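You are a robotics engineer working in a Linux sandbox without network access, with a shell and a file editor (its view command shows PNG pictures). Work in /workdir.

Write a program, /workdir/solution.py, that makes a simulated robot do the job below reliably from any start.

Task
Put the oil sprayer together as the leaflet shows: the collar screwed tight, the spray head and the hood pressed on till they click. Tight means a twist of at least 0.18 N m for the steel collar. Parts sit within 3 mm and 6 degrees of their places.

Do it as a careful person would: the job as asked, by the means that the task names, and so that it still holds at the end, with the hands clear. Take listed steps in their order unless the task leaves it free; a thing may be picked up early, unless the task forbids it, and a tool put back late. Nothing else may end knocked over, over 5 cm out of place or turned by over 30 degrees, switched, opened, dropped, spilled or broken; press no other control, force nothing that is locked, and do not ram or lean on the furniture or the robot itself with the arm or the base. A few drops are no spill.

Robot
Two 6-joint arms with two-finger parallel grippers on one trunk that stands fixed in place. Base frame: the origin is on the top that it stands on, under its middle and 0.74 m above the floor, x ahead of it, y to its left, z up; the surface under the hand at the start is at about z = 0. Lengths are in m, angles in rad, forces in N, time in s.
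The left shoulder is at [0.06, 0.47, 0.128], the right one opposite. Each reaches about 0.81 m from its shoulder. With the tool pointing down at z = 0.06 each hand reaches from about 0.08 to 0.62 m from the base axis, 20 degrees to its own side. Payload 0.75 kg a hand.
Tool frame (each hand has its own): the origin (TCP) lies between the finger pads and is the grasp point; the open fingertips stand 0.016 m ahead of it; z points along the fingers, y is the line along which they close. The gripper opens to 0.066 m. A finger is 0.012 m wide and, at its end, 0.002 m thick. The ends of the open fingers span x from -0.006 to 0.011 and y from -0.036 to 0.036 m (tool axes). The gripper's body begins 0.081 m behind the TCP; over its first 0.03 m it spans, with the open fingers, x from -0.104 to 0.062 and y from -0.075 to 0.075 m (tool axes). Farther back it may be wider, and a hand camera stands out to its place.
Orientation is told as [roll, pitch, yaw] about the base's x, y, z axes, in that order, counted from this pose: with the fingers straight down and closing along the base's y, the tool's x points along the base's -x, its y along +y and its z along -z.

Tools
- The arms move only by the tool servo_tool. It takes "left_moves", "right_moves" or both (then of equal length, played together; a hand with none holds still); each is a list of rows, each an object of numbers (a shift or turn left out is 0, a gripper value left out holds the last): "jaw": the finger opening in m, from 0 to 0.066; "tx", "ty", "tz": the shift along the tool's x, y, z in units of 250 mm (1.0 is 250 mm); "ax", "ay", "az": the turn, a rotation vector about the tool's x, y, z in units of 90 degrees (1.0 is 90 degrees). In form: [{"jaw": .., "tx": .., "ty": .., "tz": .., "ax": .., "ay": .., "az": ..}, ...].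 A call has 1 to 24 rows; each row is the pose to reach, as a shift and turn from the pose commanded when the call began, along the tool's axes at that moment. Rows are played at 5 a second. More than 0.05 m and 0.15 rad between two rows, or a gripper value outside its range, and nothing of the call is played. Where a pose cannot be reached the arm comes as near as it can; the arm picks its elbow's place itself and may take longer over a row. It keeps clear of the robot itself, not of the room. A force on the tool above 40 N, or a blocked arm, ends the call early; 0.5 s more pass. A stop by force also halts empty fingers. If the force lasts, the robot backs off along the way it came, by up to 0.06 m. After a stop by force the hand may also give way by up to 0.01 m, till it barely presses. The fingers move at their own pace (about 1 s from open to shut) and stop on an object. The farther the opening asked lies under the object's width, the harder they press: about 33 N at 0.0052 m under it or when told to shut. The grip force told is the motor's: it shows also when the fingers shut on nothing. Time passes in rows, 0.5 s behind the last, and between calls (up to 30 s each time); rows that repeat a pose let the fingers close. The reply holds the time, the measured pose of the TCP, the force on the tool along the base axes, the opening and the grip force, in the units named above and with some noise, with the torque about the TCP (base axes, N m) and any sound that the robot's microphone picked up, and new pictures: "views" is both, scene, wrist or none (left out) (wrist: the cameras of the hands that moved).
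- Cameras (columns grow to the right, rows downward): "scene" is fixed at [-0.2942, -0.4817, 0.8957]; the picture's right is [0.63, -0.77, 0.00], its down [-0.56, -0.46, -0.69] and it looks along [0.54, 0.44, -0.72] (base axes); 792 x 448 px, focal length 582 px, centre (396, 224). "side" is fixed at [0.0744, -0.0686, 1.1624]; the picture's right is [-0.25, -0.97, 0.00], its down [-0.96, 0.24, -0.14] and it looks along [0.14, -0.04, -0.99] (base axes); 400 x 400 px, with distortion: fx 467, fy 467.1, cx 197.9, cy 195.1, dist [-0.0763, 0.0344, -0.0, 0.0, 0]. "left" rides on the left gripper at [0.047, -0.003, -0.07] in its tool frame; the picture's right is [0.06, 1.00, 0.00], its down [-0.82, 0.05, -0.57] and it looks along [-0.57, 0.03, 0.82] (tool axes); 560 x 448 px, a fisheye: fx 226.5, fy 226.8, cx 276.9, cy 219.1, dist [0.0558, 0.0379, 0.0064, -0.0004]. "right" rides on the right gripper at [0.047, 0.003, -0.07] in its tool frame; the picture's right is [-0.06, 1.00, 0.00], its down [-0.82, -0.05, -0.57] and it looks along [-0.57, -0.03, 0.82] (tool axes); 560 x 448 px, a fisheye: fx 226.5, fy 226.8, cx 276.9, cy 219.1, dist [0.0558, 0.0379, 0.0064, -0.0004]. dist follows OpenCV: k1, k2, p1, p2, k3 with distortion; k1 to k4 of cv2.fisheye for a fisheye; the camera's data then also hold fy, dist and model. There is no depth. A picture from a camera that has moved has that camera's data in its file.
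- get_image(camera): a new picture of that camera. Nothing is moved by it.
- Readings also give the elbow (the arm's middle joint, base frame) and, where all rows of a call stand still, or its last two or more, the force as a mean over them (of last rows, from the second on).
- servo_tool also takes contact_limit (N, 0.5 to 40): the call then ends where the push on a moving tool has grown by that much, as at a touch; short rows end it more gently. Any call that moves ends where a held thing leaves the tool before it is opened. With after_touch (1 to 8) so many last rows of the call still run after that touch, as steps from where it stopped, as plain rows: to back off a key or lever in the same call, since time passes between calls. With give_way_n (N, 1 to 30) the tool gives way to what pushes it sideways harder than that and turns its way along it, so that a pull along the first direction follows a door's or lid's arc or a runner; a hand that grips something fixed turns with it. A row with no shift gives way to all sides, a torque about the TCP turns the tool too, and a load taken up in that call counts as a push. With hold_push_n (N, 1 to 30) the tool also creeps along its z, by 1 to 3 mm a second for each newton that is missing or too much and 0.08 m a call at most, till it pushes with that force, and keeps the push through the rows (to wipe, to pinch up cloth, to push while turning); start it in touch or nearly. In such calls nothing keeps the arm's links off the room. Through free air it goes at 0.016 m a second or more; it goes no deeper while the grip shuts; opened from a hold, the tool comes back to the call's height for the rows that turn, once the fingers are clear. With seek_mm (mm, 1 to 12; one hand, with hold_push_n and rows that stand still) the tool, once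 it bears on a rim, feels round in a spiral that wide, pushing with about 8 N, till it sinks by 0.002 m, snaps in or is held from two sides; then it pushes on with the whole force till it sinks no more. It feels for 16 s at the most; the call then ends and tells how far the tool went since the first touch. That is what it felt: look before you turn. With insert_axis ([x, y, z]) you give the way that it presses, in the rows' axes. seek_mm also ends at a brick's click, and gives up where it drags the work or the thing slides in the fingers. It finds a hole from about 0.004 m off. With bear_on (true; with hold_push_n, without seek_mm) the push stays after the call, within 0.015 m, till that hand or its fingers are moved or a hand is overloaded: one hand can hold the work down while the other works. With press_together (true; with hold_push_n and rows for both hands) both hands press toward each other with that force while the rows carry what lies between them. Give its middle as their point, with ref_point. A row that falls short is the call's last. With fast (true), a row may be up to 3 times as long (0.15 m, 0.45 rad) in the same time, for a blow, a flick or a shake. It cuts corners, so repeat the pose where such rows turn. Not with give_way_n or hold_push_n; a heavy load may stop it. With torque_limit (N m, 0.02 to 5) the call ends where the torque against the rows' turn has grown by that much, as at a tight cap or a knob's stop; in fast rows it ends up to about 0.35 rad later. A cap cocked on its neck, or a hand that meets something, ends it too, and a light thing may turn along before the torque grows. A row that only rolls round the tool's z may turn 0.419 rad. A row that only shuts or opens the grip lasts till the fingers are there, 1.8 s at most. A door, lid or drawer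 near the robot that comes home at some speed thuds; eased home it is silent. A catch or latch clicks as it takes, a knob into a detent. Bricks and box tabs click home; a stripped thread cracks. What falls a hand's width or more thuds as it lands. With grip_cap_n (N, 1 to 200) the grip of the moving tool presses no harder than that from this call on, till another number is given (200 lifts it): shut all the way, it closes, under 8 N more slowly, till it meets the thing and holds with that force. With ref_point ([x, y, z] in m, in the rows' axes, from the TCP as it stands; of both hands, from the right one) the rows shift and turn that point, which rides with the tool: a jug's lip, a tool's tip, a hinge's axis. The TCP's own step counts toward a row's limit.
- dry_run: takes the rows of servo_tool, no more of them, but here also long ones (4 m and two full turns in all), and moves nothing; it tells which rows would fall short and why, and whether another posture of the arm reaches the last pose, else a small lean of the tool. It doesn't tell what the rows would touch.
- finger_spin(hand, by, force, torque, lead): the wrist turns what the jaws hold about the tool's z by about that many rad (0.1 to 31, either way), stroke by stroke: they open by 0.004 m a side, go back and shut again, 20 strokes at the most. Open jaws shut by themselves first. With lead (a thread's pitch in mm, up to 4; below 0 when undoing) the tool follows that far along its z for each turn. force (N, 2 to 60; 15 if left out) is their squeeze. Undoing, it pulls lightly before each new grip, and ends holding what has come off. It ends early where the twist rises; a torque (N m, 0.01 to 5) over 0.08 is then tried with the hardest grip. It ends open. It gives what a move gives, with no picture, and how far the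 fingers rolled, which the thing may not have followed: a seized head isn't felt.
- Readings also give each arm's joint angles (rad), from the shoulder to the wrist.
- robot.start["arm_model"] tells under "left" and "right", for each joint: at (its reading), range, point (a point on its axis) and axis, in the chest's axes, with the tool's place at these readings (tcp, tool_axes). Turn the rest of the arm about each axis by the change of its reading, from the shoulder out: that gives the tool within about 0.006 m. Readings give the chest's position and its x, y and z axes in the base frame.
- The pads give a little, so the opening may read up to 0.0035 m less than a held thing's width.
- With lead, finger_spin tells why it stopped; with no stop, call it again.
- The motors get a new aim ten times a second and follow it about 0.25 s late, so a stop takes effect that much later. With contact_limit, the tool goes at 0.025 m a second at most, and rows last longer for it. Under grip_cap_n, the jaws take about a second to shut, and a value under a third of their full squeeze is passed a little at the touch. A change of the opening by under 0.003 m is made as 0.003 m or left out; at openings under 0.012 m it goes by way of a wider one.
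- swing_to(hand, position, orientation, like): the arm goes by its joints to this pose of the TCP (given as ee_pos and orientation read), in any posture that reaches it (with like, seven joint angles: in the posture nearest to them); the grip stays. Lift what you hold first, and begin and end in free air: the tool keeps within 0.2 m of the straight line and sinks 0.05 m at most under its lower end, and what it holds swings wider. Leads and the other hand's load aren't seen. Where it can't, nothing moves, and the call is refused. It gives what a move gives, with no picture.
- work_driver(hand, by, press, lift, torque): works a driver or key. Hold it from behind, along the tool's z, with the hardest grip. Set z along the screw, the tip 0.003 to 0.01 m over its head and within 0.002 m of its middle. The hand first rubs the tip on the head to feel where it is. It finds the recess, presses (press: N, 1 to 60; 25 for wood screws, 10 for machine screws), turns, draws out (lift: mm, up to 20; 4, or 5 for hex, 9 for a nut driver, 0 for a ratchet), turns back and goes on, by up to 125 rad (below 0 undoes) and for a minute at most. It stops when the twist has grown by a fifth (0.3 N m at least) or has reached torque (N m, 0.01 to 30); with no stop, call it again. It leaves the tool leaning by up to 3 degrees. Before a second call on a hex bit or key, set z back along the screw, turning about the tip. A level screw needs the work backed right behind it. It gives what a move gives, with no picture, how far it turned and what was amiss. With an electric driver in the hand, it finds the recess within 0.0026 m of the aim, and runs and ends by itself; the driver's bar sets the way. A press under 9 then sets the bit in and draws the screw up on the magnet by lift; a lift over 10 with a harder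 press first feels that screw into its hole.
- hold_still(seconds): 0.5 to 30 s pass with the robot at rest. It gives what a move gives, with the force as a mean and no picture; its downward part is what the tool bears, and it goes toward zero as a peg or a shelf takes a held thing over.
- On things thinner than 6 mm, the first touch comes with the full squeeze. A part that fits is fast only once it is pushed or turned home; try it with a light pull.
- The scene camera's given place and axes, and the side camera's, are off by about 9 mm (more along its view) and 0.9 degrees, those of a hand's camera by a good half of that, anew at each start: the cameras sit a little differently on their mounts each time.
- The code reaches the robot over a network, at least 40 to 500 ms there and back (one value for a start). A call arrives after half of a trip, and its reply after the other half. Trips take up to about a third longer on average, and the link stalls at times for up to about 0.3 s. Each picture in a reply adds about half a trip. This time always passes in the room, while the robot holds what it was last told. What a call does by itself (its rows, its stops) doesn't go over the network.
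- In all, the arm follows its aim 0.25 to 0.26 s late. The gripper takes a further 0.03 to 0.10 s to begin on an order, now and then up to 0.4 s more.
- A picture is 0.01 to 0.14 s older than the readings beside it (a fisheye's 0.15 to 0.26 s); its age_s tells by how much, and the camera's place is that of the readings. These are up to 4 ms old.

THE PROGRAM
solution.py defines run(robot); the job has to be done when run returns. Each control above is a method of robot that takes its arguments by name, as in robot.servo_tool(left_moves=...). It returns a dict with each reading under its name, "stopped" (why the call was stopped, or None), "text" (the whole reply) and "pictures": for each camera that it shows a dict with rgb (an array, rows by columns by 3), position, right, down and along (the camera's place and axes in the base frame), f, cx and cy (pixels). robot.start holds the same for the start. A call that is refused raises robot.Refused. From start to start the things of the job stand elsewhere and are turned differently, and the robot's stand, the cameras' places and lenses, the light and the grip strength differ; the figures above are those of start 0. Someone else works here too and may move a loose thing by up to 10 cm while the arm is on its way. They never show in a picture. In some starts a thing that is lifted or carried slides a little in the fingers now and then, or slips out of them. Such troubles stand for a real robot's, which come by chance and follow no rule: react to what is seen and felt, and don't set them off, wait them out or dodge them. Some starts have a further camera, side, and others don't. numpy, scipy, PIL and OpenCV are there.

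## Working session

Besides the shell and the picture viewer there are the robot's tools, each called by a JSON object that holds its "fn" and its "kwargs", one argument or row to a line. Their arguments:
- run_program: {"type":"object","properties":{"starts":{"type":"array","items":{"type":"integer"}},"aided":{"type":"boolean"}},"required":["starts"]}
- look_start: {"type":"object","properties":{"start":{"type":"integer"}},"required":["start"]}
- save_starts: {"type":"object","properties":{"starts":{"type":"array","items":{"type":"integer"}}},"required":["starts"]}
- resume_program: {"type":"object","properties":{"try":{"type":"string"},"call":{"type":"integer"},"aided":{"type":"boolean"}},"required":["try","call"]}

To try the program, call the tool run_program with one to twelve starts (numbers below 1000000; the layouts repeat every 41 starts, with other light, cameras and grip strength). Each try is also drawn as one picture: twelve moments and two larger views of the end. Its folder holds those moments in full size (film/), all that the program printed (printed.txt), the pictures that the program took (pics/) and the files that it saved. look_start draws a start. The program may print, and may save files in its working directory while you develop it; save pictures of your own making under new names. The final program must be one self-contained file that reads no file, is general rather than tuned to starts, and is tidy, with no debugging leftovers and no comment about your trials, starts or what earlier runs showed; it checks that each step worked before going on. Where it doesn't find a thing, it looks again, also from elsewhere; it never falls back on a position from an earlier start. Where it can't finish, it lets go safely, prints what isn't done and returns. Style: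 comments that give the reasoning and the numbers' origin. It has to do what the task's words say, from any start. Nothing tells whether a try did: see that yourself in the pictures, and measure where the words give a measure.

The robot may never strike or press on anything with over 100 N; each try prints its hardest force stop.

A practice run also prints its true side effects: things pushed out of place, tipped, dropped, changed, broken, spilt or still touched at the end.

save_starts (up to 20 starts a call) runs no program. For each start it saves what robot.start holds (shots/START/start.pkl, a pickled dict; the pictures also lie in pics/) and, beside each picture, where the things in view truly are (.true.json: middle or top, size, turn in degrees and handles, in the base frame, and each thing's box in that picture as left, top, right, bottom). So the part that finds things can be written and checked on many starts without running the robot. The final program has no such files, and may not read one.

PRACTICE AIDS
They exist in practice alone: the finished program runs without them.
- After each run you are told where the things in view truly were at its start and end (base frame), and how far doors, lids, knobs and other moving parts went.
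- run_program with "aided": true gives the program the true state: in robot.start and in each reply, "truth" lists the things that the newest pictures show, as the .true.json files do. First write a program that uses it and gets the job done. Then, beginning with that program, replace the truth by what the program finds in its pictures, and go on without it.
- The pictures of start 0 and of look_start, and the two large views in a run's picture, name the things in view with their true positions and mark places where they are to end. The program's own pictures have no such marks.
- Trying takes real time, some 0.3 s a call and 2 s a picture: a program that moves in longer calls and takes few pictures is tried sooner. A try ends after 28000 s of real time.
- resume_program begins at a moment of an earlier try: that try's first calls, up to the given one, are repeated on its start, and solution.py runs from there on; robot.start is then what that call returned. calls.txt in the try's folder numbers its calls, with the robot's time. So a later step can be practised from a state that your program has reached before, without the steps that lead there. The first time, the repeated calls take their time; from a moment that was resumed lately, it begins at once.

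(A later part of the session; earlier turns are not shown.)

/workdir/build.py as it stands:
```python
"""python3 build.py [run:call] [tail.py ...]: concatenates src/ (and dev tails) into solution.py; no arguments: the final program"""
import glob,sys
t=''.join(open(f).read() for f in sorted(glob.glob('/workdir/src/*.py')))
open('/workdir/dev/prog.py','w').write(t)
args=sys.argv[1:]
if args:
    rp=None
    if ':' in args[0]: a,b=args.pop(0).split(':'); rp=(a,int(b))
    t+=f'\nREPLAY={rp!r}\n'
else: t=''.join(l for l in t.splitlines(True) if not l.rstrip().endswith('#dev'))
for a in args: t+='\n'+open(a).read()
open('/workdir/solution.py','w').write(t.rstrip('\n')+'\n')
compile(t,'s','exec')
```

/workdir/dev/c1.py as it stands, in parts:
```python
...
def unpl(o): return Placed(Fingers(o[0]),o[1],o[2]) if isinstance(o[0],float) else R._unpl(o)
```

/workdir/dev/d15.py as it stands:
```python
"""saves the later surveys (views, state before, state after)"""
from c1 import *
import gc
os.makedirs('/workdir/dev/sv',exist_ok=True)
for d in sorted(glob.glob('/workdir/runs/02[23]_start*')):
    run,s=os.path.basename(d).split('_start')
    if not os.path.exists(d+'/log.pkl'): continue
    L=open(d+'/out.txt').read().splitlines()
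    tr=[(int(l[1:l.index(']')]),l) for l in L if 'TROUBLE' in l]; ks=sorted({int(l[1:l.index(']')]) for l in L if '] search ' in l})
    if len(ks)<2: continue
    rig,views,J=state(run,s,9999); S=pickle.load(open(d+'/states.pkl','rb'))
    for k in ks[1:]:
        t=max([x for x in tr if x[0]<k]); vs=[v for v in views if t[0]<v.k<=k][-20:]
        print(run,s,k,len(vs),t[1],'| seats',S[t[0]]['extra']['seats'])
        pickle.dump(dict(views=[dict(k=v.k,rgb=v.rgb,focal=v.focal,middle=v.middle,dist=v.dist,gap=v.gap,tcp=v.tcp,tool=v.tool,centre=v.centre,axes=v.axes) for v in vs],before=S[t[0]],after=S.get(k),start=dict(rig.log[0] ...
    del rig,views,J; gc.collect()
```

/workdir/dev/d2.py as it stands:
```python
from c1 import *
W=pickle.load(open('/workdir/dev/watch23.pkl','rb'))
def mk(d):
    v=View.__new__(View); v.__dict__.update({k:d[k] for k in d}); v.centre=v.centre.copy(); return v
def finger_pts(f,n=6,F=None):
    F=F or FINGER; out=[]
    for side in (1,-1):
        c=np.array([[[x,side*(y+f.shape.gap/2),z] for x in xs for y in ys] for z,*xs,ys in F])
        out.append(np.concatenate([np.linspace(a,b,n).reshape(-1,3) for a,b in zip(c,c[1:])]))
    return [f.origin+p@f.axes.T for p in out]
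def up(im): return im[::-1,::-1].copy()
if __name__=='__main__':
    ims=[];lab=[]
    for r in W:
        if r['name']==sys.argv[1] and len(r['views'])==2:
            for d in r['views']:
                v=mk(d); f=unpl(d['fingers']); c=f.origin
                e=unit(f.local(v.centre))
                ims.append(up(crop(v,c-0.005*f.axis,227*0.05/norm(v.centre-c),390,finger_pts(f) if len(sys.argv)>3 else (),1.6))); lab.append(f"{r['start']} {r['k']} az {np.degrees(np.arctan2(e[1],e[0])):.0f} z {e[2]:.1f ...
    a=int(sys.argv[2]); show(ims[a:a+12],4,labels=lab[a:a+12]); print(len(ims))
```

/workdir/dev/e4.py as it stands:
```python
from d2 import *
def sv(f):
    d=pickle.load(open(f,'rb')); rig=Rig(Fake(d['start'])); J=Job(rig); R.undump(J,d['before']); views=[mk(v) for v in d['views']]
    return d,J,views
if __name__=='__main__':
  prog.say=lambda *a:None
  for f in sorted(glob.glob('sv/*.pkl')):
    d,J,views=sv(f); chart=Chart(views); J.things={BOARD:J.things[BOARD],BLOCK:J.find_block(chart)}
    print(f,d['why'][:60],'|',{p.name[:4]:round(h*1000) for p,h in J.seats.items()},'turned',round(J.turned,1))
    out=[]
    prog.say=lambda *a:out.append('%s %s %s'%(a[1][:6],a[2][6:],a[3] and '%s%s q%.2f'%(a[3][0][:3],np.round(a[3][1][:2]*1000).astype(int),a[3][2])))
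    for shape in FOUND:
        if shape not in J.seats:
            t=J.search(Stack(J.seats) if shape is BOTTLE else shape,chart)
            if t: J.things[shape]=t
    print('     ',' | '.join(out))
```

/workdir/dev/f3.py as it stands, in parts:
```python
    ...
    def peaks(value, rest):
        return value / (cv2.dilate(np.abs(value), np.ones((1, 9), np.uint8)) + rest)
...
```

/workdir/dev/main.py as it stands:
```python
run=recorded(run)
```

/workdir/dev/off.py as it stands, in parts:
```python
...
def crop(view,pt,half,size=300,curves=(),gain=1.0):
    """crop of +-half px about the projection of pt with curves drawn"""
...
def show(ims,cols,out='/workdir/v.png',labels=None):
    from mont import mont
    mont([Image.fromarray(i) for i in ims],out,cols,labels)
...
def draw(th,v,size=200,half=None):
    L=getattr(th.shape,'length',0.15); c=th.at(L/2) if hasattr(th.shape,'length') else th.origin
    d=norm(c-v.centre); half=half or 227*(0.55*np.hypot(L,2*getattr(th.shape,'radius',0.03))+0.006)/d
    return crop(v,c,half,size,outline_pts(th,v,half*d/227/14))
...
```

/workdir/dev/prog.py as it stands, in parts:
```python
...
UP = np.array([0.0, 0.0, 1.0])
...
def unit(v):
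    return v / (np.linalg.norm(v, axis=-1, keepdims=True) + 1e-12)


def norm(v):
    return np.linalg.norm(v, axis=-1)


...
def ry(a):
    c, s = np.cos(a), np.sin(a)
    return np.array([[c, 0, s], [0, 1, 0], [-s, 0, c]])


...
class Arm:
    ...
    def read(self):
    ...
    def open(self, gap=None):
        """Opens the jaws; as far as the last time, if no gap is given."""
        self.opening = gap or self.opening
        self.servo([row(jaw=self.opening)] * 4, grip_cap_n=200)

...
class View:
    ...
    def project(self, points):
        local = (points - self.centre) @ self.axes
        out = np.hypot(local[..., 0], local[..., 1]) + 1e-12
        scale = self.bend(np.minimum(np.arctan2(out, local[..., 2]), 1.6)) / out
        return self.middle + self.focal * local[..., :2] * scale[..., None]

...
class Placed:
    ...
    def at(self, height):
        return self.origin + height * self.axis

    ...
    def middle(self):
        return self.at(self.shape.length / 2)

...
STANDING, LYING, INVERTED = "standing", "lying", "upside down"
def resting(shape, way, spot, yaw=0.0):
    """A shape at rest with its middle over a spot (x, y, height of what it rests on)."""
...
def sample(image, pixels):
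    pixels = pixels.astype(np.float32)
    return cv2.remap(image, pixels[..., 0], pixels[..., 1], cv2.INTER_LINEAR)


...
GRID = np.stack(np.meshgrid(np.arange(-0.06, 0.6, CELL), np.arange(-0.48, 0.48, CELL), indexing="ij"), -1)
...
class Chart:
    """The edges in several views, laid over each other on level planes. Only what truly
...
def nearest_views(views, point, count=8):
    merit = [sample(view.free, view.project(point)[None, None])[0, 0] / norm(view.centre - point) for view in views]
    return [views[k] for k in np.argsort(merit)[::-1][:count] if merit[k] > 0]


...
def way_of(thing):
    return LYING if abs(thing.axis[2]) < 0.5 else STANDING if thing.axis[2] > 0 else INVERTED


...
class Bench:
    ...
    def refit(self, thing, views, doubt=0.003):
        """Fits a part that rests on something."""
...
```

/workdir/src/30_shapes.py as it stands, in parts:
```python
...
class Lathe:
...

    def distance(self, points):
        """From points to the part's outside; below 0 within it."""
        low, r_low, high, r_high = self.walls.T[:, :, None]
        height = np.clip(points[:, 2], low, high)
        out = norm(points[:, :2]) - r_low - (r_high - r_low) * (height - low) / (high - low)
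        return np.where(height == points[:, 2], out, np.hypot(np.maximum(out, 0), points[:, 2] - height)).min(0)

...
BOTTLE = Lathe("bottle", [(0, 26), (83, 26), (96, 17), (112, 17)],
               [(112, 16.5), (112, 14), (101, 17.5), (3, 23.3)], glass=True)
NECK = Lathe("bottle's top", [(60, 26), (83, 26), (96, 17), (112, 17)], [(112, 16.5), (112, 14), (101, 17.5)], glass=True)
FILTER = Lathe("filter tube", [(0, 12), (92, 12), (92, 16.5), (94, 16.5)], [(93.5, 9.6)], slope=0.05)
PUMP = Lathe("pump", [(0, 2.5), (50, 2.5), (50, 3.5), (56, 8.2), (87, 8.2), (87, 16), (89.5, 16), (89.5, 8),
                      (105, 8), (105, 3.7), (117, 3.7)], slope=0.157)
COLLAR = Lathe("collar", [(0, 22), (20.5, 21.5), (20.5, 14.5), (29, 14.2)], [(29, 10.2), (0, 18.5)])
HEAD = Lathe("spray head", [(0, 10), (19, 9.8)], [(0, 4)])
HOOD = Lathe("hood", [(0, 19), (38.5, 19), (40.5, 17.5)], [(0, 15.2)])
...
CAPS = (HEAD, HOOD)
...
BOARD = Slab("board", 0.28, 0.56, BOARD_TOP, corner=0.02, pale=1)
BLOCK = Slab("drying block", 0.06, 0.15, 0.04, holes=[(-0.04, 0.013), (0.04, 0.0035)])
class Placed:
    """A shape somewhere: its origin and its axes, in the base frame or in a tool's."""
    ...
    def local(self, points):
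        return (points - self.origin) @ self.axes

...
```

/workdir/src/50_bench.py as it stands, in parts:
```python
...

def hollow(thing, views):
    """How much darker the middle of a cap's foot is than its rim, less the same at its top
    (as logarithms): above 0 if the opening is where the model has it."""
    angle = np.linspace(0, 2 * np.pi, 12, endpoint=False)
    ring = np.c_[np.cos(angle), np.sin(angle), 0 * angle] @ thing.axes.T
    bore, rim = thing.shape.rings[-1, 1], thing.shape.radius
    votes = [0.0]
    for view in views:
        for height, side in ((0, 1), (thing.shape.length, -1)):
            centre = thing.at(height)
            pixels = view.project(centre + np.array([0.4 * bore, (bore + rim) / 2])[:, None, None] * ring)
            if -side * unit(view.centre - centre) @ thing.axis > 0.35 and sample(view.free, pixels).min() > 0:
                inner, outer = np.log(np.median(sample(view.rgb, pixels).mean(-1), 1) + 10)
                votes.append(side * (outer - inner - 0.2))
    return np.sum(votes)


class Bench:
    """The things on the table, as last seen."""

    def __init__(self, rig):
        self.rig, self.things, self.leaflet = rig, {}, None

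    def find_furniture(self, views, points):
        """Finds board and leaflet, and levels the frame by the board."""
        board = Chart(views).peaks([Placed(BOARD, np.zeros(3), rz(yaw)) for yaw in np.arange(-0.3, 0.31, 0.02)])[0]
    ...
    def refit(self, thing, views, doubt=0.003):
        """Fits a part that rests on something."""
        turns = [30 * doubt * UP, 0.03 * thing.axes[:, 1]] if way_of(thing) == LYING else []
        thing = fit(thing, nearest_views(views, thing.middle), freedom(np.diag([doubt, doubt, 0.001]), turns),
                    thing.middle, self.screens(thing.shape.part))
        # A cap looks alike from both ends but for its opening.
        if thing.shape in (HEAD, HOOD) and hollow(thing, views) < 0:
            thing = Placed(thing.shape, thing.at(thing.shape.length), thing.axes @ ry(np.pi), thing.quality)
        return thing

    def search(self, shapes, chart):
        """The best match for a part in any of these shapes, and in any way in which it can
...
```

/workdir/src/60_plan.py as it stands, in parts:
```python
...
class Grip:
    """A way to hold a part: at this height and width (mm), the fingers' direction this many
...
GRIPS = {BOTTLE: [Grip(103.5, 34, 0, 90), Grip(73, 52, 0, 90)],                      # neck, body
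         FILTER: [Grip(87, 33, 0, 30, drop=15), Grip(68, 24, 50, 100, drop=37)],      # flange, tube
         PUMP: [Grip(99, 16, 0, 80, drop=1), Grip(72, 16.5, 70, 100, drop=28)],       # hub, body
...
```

```bash
cd /workdir && python3 - <<'E'
import re
p='src/30_shapes.py'; t=open(p).read()
t=t.replace('[(0, 12), (92, 12), (92, 16.5), (94, 16.5)]','[(0, 12.8), (92, 12.8), (92, 16.5), (94, 16.5)]')
t=t.replace('''[(0, 2.5), (50, 2.5), (50, 3.5), (56, 8.2), (87, 8.2), (87, 16), (89.5, 16), (89.5, 8),
                      (105, 8),''','''[(0, 2.8), (50, 2.8), (50, 3.5), (56, 8.4), (87, 8.4), (87, 16.3), (89.5, 16.3), (89.5, 8),
                      (105, 8),''')
t=t.replace('[(93.5, 9.6)], slope=0.05)','[(93.5, 9.6)], slope=0.042)')
open(p,'w').write(t)
p='src/60_plan.py'; t=open(p).read()
t=t.replace('Grip(68, 24, 50','Grip(68, 25, 50'); open(p,'w').write(t)
E
python3 build.py dev/rec.py dev/main.py; cd dev; sed -i 's/02\[23\]_start/02[67]_start/; s#sv/{s}_{k}.pkl#sv/{s}_{k}.pkl#' d15.py; python3 d15.py; ls sv
```

```text
026 107 175 17 [131] TROUBLE the collar is not where it was | seats {'filter tube': 0.02, 'pump': 0.027}
026 121 189 17 [138] TROUBLE the filter tube does not go in | seats {}
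026 121 432 16 [391] TROUBLE the spray head is not where it was | seats {'filter tube': 0.02, 'pump': 0.027, 'collar': 0.0985}
027 122 283 17 [238] TROUBLE the spray head is not between the fingers | seats {'filter tube': 0.02, 'pump': 0.027, 'collar': 0.0985}
027 124 171 17 [128] TROUBLE the collar is not where it was | seats {'filter tube': 0.02, 'pump': 0.027}
027 125 166 17 [119] TROUBLE the right arm was stopped in row 9 (right hand): the force on the tool passed its limit at 40 N (the readings are from after the stop) | seats {}
027 126 121 17 [75] TROUBLE the pump cannot be taken where it is | seats {'filter tube': 0.02}
027 126 161 16 [121] TROUBLE the pump cannot be taken where it is | seats {'filter tube': 0.02}
027 126 201 16 [161] TROUBLE the pump cannot be taken where it is | seats {'filter tube': 0.02}
027 126 245 18 [201] TROUBLE the pump cannot be taken where it is | seats {'filter tube': 0.02}
027 126 287 17 [245] TROUBLE the pump cannot be taken where it is | seats {'filter tube': 0.02}
027 126 327 16 [287] TROUBLE the pump cannot be taken where it is | seats {'filter tube': 0.02}
027 126 367 16 [327] TROUBLE the pump cannot be taken where it is | seats {'filter tube': 0.02}
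027 126 409 17 [367] TROUBLE the pump cannot be taken where it is | seats {'filter tube': 0.02}
027 126 453 18 [409] TROUBLE the pump cannot be taken where it is | seats {'filter tube': 0.02}
027 128 103 17 [59] TROUBLE the right arm was stopped in row 4 (right hand): the held thing left the tool | seats {}
027 129 146 17 [99] TROUBLE the left arm was stopped in row 14 (right hand): the held thing left the tool | seats {'filter tube': 0.02}
100_175.pkl
102_124.pkl
102_162.pkl
102_373.pkl
102_86.pkl
103_143.pkl
103_327.pkl
105_247.pkl
107_169.pkl
107_175.pkl
107_285.pkl
107_437.pkl
108_150.pkl
109_278.pkl
111_101.pkl
112_306.pkl
114_217.pkl
114_257.pkl
114_297.pkl
114_341.pkl
114_389.pkl
114_429.pkl
114_469.pkl
114_513.pkl
114_561.pkl
116_162.pkl
116_237.pkl
116_382.pkl
121_189.pkl
121_432.pkl
122_283.pkl
124_171.pkl
125_166.pkl
126_121.pkl
126_161.pkl
126_201.pkl
126_245.pkl
126_287.pkl
126_327.pkl
126_367.pkl
126_409.pkl
126_453.pkl
128_103.pkl
129_146.pkl
```

```bash
cd /workdir/dev && cat > f7.py <<'E'
from e4 import *
ims=[];lab=[]
for f in ['100_175','103_143','116_162','126_121','129_146','111_101','121_189','125_166','128_103']:
    d,J,views=sv(f'sv/{f}.pkl'); b=unpl(d['after']['things']['bottle'])
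    vs=sorted(nearest_views(views,b.at(0.112),12),key=lambda v:-unit(v.centre-b.at(0.112))[2])[:8]
    for v in vs:
        ims.append(crop(v,b.at(0.09),227*0.045/norm(v.centre-b.at(0.09)),170)); lab.append('%s %.2f'%(f,unit(v.centre-b.at(0.112))[2]))
    for _ in range(8-len(vs)): ims.append(ims[-1]*0); lab.append('')
show(ims,8,labels=lab)
E
python3 f7.py
```

```text
(no output)
```

View /workdir/v.png

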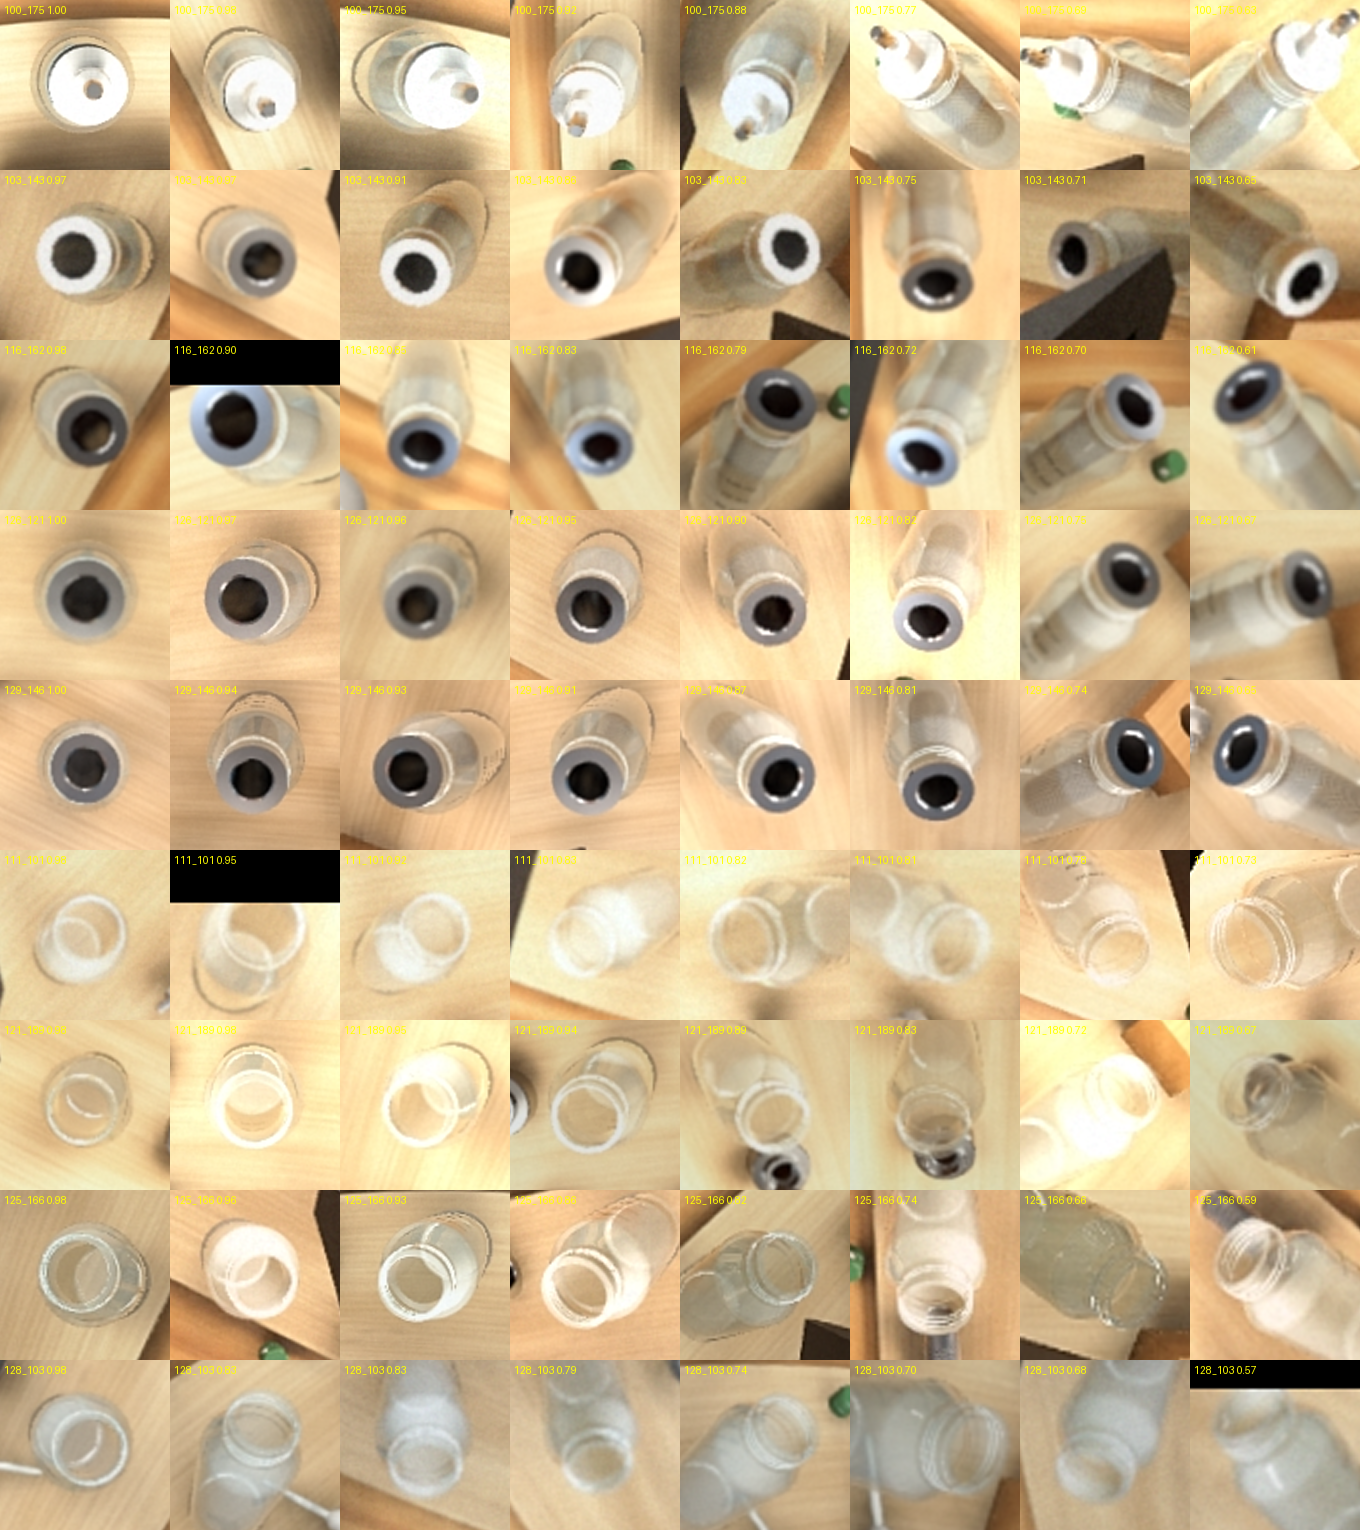

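```bash
cd /workdir && python3 - <<'E'
p='src/50_bench.py'; t=open(p).read()
a=t.index('def hollow('); b=t.index('class Bench')
t=t[:a]+'''def darkness(thing, inner, outer, views):
    """How much darker a thing's top is at one radius than at another, as a logarithm, in
    each view that looks into it."""
    angle = np.linspace(0, 2 * np.pi, 12, endpoint=False)
    ring = np.c_[np.cos(angle), np.sin(angle), 0 * angle] @ thing.axes.T
    centre, steps = thing.at(thing.shape.length), []
    for view in views:
        pixels = view.project(centre + np.array([inner, outer])[:, None, None] * ring)
        if unit(view.centre - centre) @ thing.axis > 0.35 and sample(view.free, pixels).min() > 0:
            steps.append(np.diff(np.log(np.median(sample(view.rgb, pixels).mean(-1), 1) + 10))[0])
    return np.array(steps)


def open_on_top(cap, views):
    """The votes of the views for a cap's opening at the end that is taken for its top."""
    bore = cap.shape.rings[-1, 1]
    return np.sum(darkness(cap, 0.4 * bore, (bore + cap.shape.radius) / 2, views) - 0.2)


'''+t[b:]
t=t.replace('''        if thing.shape in (HEAD, HOOD) and hollow(thing, views) < 0:
            thing = Placed(thing.shape, thing.at(thing.shape.length), thing.axes @ ry(np.pi), thing.quality)
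        return thing
''','''        if thing.shape in CAPS and open_on_top(thing, views) > open_on_top(thing.flipped(), views):
            return thing.flipped()
        return thing
''')
open(p,'w').write(t)
p='src/30_shapes.py'; t=open(p).read()
t=t.replace('''    def distance(self, points):
        return self.shape.distance(self.local(points))
''','''    def flipped(self):
        return Placed(self.shape, self.at(self.shape.length), self.axes @ ry(np.pi), self.quality)

    def distance(self, points):
        return self.shape.distance(self.local(points))
''')
open(p,'w').write(t)
E
python3 build.py dev/rec.py dev/main.py; cd dev; cat > f8.py <<'E'
from e4 import *
for f in sorted(glob.glob('sv/*.pkl')):
    if f[3:6] in('114','126') and f[7:10] not in('217','121','287'): continue
    d,J,views=sv(f)
    if not d['after'] or 'bottle' not in d['after']['things']: print(f,'no after'); continue
    b=unpl(d['after']['things']['bottle']); dk=darkness(Placed(BOTTLE,b.origin,b.axes),0.004,0.022,views)
    chart=Chart(views); J.things={s:unpl(d['after']['things'][s.name]) for s in (BOARD,BLOCK,HOOD,HEAD) if s.name in d['after']['things']}
    out=[]; prog.say=lambda *a:out.append('%s %s'%(a[2][6:],a[3] and '%s%s q%.2f'%(a[3][0][:3],np.round(a[3][1][:2]*1000).astype(int),a[3][2])))
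    J.search([FILTER],chart)
    print(f[3:10],''.join(k[0] for k in d['after']['extra']['seats']).ljust(5),'dark %.2f'%np.median(dk),len(dk),'%.2f..%.2f'%(min(dk),max(dk)),'bottle',np.round(b.origin[:2]*1000),'filter',*out,flush=True)
E
python3 f8.py
```

```text
100_175 fp    dark -0.17 10 -0.25..-0.00 bottle [210.  60.] filter 0.093 lyi[485  74] q0.19
102_124       dark 0.07 9 0.03..0.17 bottle [269.  -7.] filter 0.377 sta[315 177] q0.37
102_162       dark 0.04 9 -0.07..0.15 bottle [269.  -7.] filter 0.475 sta[315 176] q0.46
102_373 fpcs  dark 0.19 10 0.04..0.98 bottle [266.  -9.] filter 0.078 lyi[  96 -231] q0.18
102_86.       dark 0.09 10 -0.02..0.14 bottle [269.  -7.] filter 0.405 sta[315 177] q0.43
103_143 f     dark 1.38 9 1.04..2.13 bottle [261. -40.] filter 0.104 lyi[ 525 -212] q0.20
103_327 fpcs  dark 0.38 10 -0.07..0.93 bottle [262. -40.] filter 0.111 lyi[ 526 -214] q0.23
105_247 fpc   dark -0.09 10 -0.65..0.18 bottle [200.  20.] filter 0.100 lyi[ 487 -219] q0.20
107_169 fp    dark -0.06 10 -0.14..0.06 bottle [247.  -5.] filter 0.089 lyi[137  -2] q0.20
107_175 fp    dark -0.06 11 -0.18..0.03 bottle [251.  -3.] filter 0.088 lyi[136  -4] q0.20
107_285 fp    dark -0.10 9 -0.25..-0.03 bottle [247.  -4.] filter 0.082 lyi[137 -10] q0.19
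107_437 fpcs  dark 0.22 9 -0.61..0.59 bottle [247.  -5.] filter 0.082 lyi[138  -5] q0.19
108_150 f     dark 1.75 9 1.17..2.20 bottle [248. -51.] filter 0.112 lyi[ 525 -182] q0.21
109_278 fpcs  dark 0.31 9 0.04..0.93 bottle [270.  -3.] filter 0.103 lyi[536 208] q0.21
111_101       dark -0.00 12 -0.09..0.14 bottle [ 208. -123.] filter 0.520 sta[362   4] q0.43
112_306 fpcsh dark -0.04 7 -0.18..0.12 bottle [245.  -7.] filter 0.088 lyi[536 210] q0.19
114_217 fp    dark -0.10 5 -0.12..-0.07 bottle [266. 258.] filter 0.090 lyi[493 207] q0.21
116_162 f     dark 1.91 8 1.36..2.11 bottle [162. -31.] filter 0.088 lyi[ 425 -267] q0.17
116_237 fp    dark -0.22 8 -0.29..-0.12 bottle [161. -32.] filter 0.085 lyi[ 425 -268] q0.17
116_382 fpcs  dark 0.27 7 -0.19..0.56 bottle [169. -49.] filter 0.098 lyi[ 425 -268] q0.18
121_189       dark 0.05 12 -0.02..0.26 bottle [239.  10.] filter 0.544 sta[322 200] q0.41
121_432 fpc   dark 0.12 9 -0.43..0.47 bottle [236.  11.] filter 0.093 lyi[  43 -301] q0.18
122_283 fpc   dark 0.10 11 -0.62..0.39 bottle [200. -20.] filter 0.102 lyi[475 201] q0.20
124_171 fp    dark -0.16 12 -0.34..-0.01 bottle [251.  -1.] filter 0.110 lyi[532 196] q0.23
125_166 f     dark 0.03 8 -0.08..0.16 bottle [251. -42.] filter 0.109 lyi[ 518 -165] q0.20
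126_121 f     dark 1.77 11 1.33..2.10 bottle [209.   6.] filter 0.103 lyi[426   7] q0.21
126_287 f     dark 1.68 8 1.42..1.99 bottle [209.   6.] filter 0.114 lyi[426   6] q0.24
128_103       dark 0.02 7 -0.05..0.22 bottle [164. -47.] filter 0.610 sta[289 137] q0.48
129_146 f     dark 1.80 11 1.24..2.36 bottle [264.   5.] filter 0.114 lyi[468 174] q0.23
```

```bash
cd /workdir/dev; cat > f9.py <<'E'
from e4 import *
d,J,views=sv('sv/125_166.pkl'); chart=Chart(views); J.things={s:unpl(d['after']['things'][s.name]) for s in (BOARD,BLOCK,HOOD,HEAD)}
near=norm(GRID-[0.263,-0.183])<0.03
yaws=np.arange(0,2*np.pi,0.16)
G=chart.peaks([resting(FILTER,LYING,0.012*UP,y) for y in yaws],near,1)+chart.peaks([resting(FILTER,LYING,0.012*UP,y) for y in yaws],True,8)
for g in G:
    s=J.refit(g,views); print(g.middle,g.axis,'%.2f'%g.quality,'->',s.middle,s.axis,'%.2f'%s.quality)
s=J.refit(G[0],views)
vs=nearest_views(views,s.middle,8)
show([draw(s,v,390) for v in vs]+[crop(v,s.middle,227*0.065/norm(v.centre-s.middle),390) for v in vs[:4]],4)
E
python3 f9.py
```

```text
[ 0.261  -0.183   0.0268] [-0.0292  0.9987  0.042 ] 0.80 -> [ 0.2608 -0.1836  0.0268] [-0.0772  0.9954  0.0561] 0.14
[ 0.261  -0.183   0.0268] [-0.0292  0.9987  0.042 ] 0.80 -> [ 0.2608 -0.1836  0.0268] [-0.0772  0.9954  0.0561] 0.14
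[ 0.501  -0.165   0.0268] [-0.0723 -0.9965  0.042 ] 0.59 -> [ 0.5081 -0.1643  0.0268] [-0.0184 -0.9994  0.0298] 0.14
[0.306  0.189  0.0268] [-0.0292  0.9987  0.042 ] 0.54 -> [0.3053 0.1932 0.0262] [-0.002   0.999   0.0454] 0.08
[0.306  0.129  0.0268] [ 0.0874 -0.9953  0.042 ] 0.51 -> [0.3057 0.1317 0.026 ] [ 0.0424 -0.9988  0.0263] 0.09
[0.504  0.168  0.0268] [-0.0292  0.9987  0.042 ] 0.50 -> [0.5082 0.1644 0.0268] [0.0156 0.9998 0.0152] 0.15
[0.504  0.015  0.0268] [ 0.0874 -0.9953  0.042 ] 0.49 -> [0.5091 0.0152 0.0267] [-0.0147 -0.999   0.042 ] 0.13
[0.225  0.054  0.0268] [-0.0292  0.9987  0.042 ] 0.47 -> [0.2255 0.053  0.0263] [-0.0109  0.9992  0.0392] 0.12
[0.147  0.45   0.0268] [ 0.0874 -0.9953  0.042 ] 0.46 -> [0.1436 0.4501 0.0266] [ 0.0081 -0.9994  0.0341] 0.09
```

View /workdir/v.png

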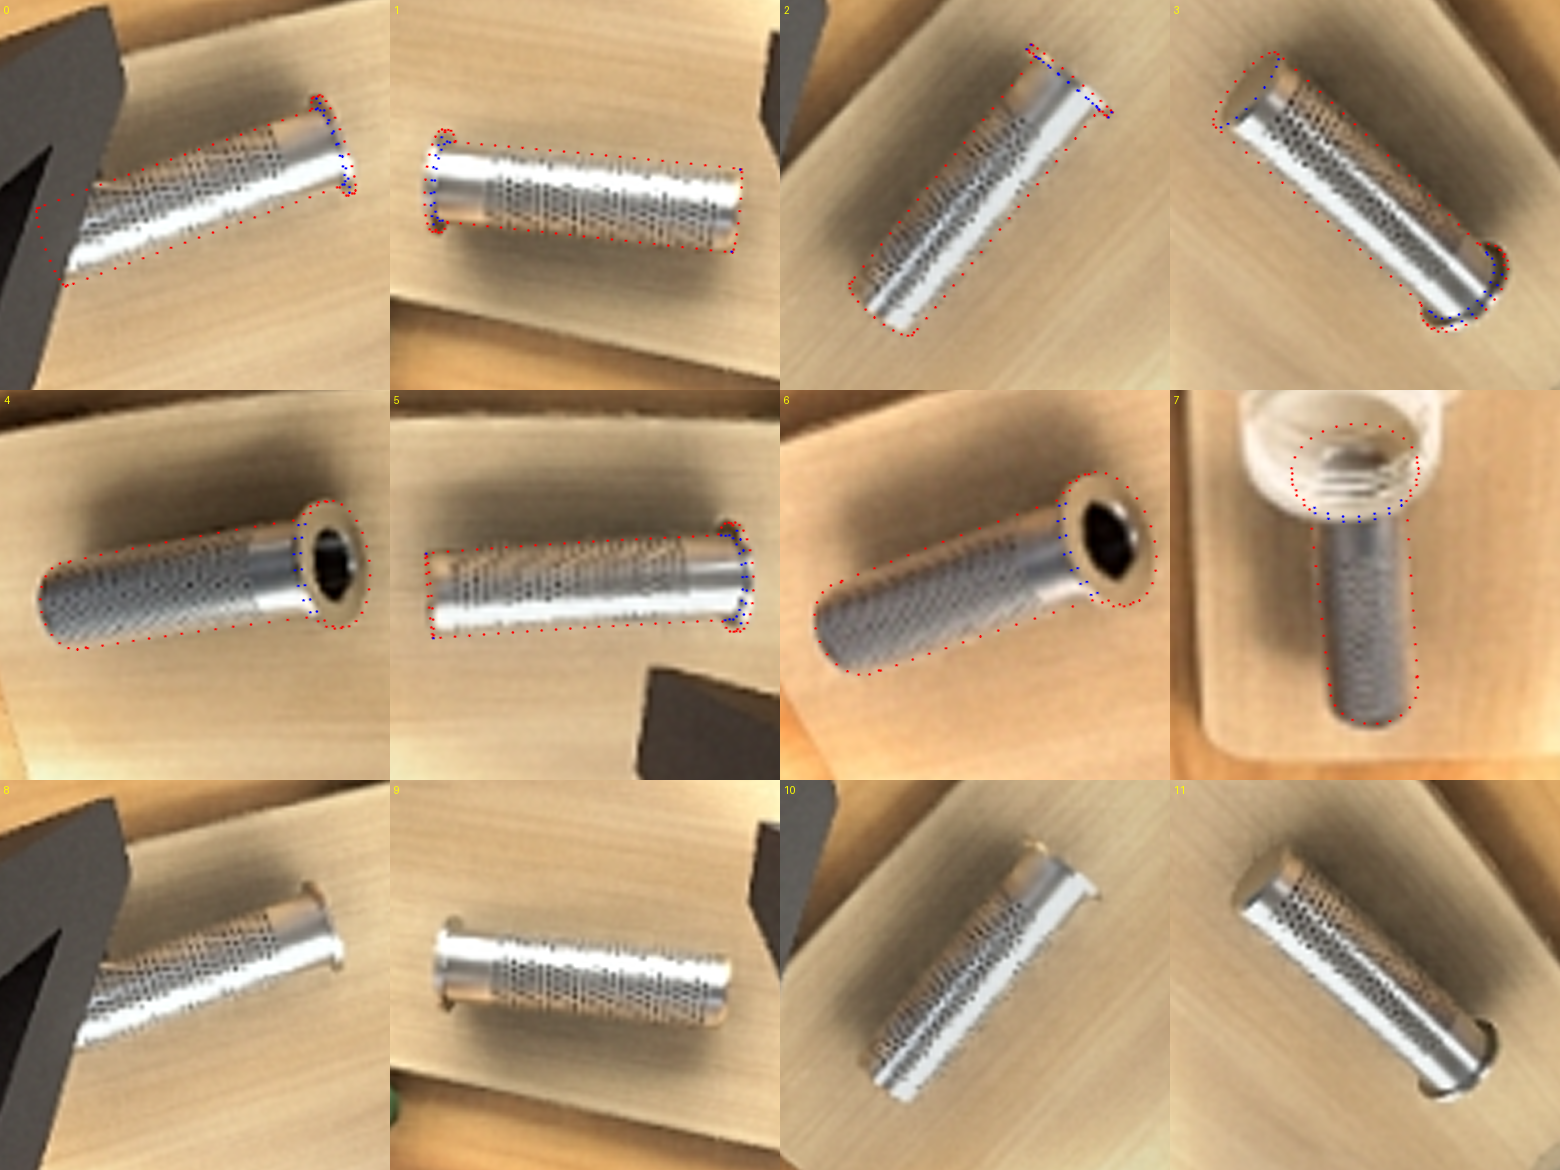

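```bash
cd /workdir/dev; cat > f10.py <<'E'
from e4 import *
def blue(v):
    if not hasattr(v,'_b'):
        im=np.log(cv2.blur(v.rgb.astype('f4'),(3,3))+30); b=im[...,2]-im[...,0]; v._b=b-np.median(b[v.free>0])
    return v._b
def tint(t,views):
    pts=t.at(np.linspace(0.1,0.9,9)[:,None]*t.shape.length)
    return np.median([np.median(sample(blue(v),v.project(pts)[None])) for v in nearest_views(views,t.middle)])
if __name__=='__main__':
  for f in sorted(glob.glob('sv/*.pkl')):
    if f[3:6] in('114','126','102','107') and f[7:10] not in('217','121','86.','169'): continue
    d,J,views=sv(f); T=d['after']['things']
    chart=Chart(views); J.things={s:unpl(T[s.name]) for s in (BOARD,BLOCK,HOOD,HEAD) if s.name in T}
    out=[]
    for n,t in T.items():
        if n not in('board','drying block'): out.append('%s %.2f'%(n[:4],tint(unpl(t),views)))
    out.append('|')
    orig=J.refit; C=[]
    def refit(g,v): s=orig(g,v); C.append((s.quality*g.quality,s)); return s
    J.refit=refit; prog.say=lambda *a:None; J.search([FILTER],chart)
    for m,s in sorted(C,key=lambda c:-c[0])[:4]: out.append('%s%s %.2f t%.2f'%(way_of(s)[0],np.round(s.middle[:2]*100).astype(int),m,tint(s,views)))
    print(f[3:10],*out,flush=True)
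E
python3 f10.py
```

```text
100_175 hood 0.19 spra 0.35 bott 0.27 coll 0.24 | l[49  7] 0.12 t0.27 l[ 48 -25] 0.11 t0.22 l[48  0] 0.11 t0.24 l[26  9] 0.09 t-0.03
102_86. hood 0.35 spra 0.30 filt -0.12 bott 0.14 coll 0.32 | s[31 18] 0.41 t-0.12 l[9 1] 0.11 t-0.06 l[ 10 -31] 0.09 t-0.14 l[19  7] 0.08 t0.14
103_143 hood 0.25 spra 0.39 bott 0.31 pump 0.35 coll 0.35 | l[ 53 -21] 0.13 t0.20 l[53  0] 0.10 t0.25 l[-6 31] 0.09 t0.28 l[-6 23] 0.08 t0.27
103_327 hood 0.37 bott 0.29 | l[ 53 -21] 0.14 t0.20 l[-6 21] 0.11 t0.26 l[ -5 -34] 0.10 t0.41 l[ 19 -19] 0.07 t-0.14
105_247 hood 0.21 spra 0.30 bott 0.27 | l[ 49 -22] 0.12 t0.20 l[48 11] 0.12 t0.20 l[48  0] 0.12 t0.18 l[  8 -31] 0.09 t-0.15
107_169 hood 0.26 spra 0.23 bott 0.15 coll 0.09 | l[14  0] 0.11 t0.25 l[ 9 16] 0.08 t-0.02 l[ 9 10] 0.08 t-0.01 l[  4 -30] 0.08 t-0.26
108_150 hood 0.34 spra 0.39 bott 0.20 pump 0.33 coll 0.31 | l[ 52 -18] 0.14 t0.27 l[54 14] 0.10 t0.28 l[53 -7] 0.10 t0.23 l[53  3] 0.09 t0.29
109_278 hood 0.27 bott 0.20 | l[54 21] 0.13 t0.23 l[54  6] 0.12 t0.28 l[54  0] 0.11 t0.29 l[ 54 -10] 0.09 t0.26
111_101 hood 0.23 spra 0.17 filt 0.03 bott 0.12 pump 0.28 coll 0.25 | s[36  0] 0.52 t0.03 l[44  9] 0.11 t0.21 l[ 44 -24] 0.11 t0.18 l[21 12] 0.06 t-0.04
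112_306 bott 0.17 | l[54 21] 0.11 t0.26 l[ 52 -11] 0.09 t0.16 l[53  9] 0.09 t0.25 l[52 -1] 0.08 t0.22
114_217 hood 0.22 spra 0.21 bott 0.02 coll 0.03 | l[49 21] 0.11 t0.10 l[7 1] 0.10 t-0.19 l[  8 -31] 0.09 t-0.26 l[ 49 -11] 0.08 t0.11
116_162 hood 0.32 spra 0.45 bott 0.20 pump 0.27 coll 0.25 | l[ 42 -27] 0.11 t0.28 l[37  1] 0.10 t0.17 l[43  6] 0.10 t0.23 l[43 -9] 0.09 t0.22
116_237 hood 0.29 spra 0.37 bott 0.19 coll 0.26 | l[ 42 -27] 0.11 t0.27 l[43 -2] 0.09 t0.22 l[43 -9] 0.09 t0.20 l[  4 -31] 0.07 t-0.20
116_382 hood 0.33 bott 0.20 | l[ 43 -27] 0.12 t0.26 l[43  6] 0.09 t0.21 l[43 -2] 0.08 t0.23 l[43 -9] 0.08 t0.22
121_189 hood 0.30 spra 0.19 filt -0.09 bott 0.07 pump 0.19 coll -0.18 | s[32 20] 0.54 t-0.09 l[  4 -30] 0.10 t-0.10 l[45 25] 0.10 t0.16 l[13  5] 0.09 t0.15
121_432 hood 0.30 spra 0.27 bott 0.14 | l[  4 -30] 0.12 t-0.11 l[45 25] 0.09 t0.17 l[43 -6] 0.09 t0.09 l[  4 -13] 0.07 t0.07
122_283 hood 0.37 spra 0.50 bott 0.29 | l[47 20] 0.13 t0.35 l[ 47 -12] 0.11 t0.34 l[47  5] 0.11 t0.31 l[47 12] 0.09 t0.31
124_171 hood 0.34 spra 0.41 bott 0.33 coll 0.35 | l[53 20] 0.14 t0.35 l[ 53 -13] 0.14 t0.28 l[53 12] 0.10 t0.33 l[53 -2] 0.10 t0.28
125_166 hood 0.31 spra 0.40 bott 0.22 pump 0.27 coll 0.34 | l[ 52 -17] 0.14 t0.30 l[52 16] 0.13 t0.28 l[ 26 -18] 0.11 t0.37 l[52  5] 0.11 t0.31
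126_121 hood 0.27 spra 0.39 bott 0.26 pump 0.28 coll 0.34 | l[43  1] 0.13 t0.24 l[31 26] 0.08 t-0.02 l[44 32] 0.08 t0.19 l[  4 -30] 0.08 t-0.14
128_103 hood 0.20 spra 0.37 filt 0.12 bott 0.29 pump 0.26 coll 0.12 | s[29 14] 0.61 t0.12 l[37 16] 0.13 t0.19 l[ 38 -17] 0.12 t0.18 l[37  4] 0.10 t0.18
129_146 hood 0.28 spra 0.44 bott 0.25 pump 0.30 coll 0.35 | l[47 17] 0.14 t0.33 l[ 47 -16] 0.11 t0.31 l[47  9] 0.11 t0.34 l[  9 -31] 0.08 t-0.19
```

```bash
cd /workdir/dev; cat > f11.py <<'E'
from f10 import *
ims=[];lab=[]
for f in ['107_169','121_432','103_327','125_166','124_171','111_101']:
    d,J,views=sv(f'sv/{f}.pkl'); T=d['after']['things']
    chart=Chart(views); J.things={s:unpl(T[s.name]) for s in (BOARD,BLOCK,HOOD,HEAD) if s.name in T}
    orig=J.refit; C=[]
    def refit(g,v): s=orig(g,v); C.append((s.quality*g.quality,s,g)); return s
    J.refit=refit; prog.say=lambda *a:None; J.search([FILTER],chart)
    for m,s,g in sorted(C,key=lambda c:-c[0])[:3]:
        gap=(J.leaflet[0]+J.leaflet[1]*s.middle[1]-s.middle[0])
        for v in nearest_views(views,s.middle,2)[:2]: ims.append(draw(s,v,260)); lab.append('%s %s g%.2f q%.2f leaf %.0f'%(f[:3],np.round(s.middle[:2]*100).astype(int),g.quality,s.quality,gap*1000))
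show(ims,6,labels=lab)
E
python3 f11.py
```

```text
(no output)
```

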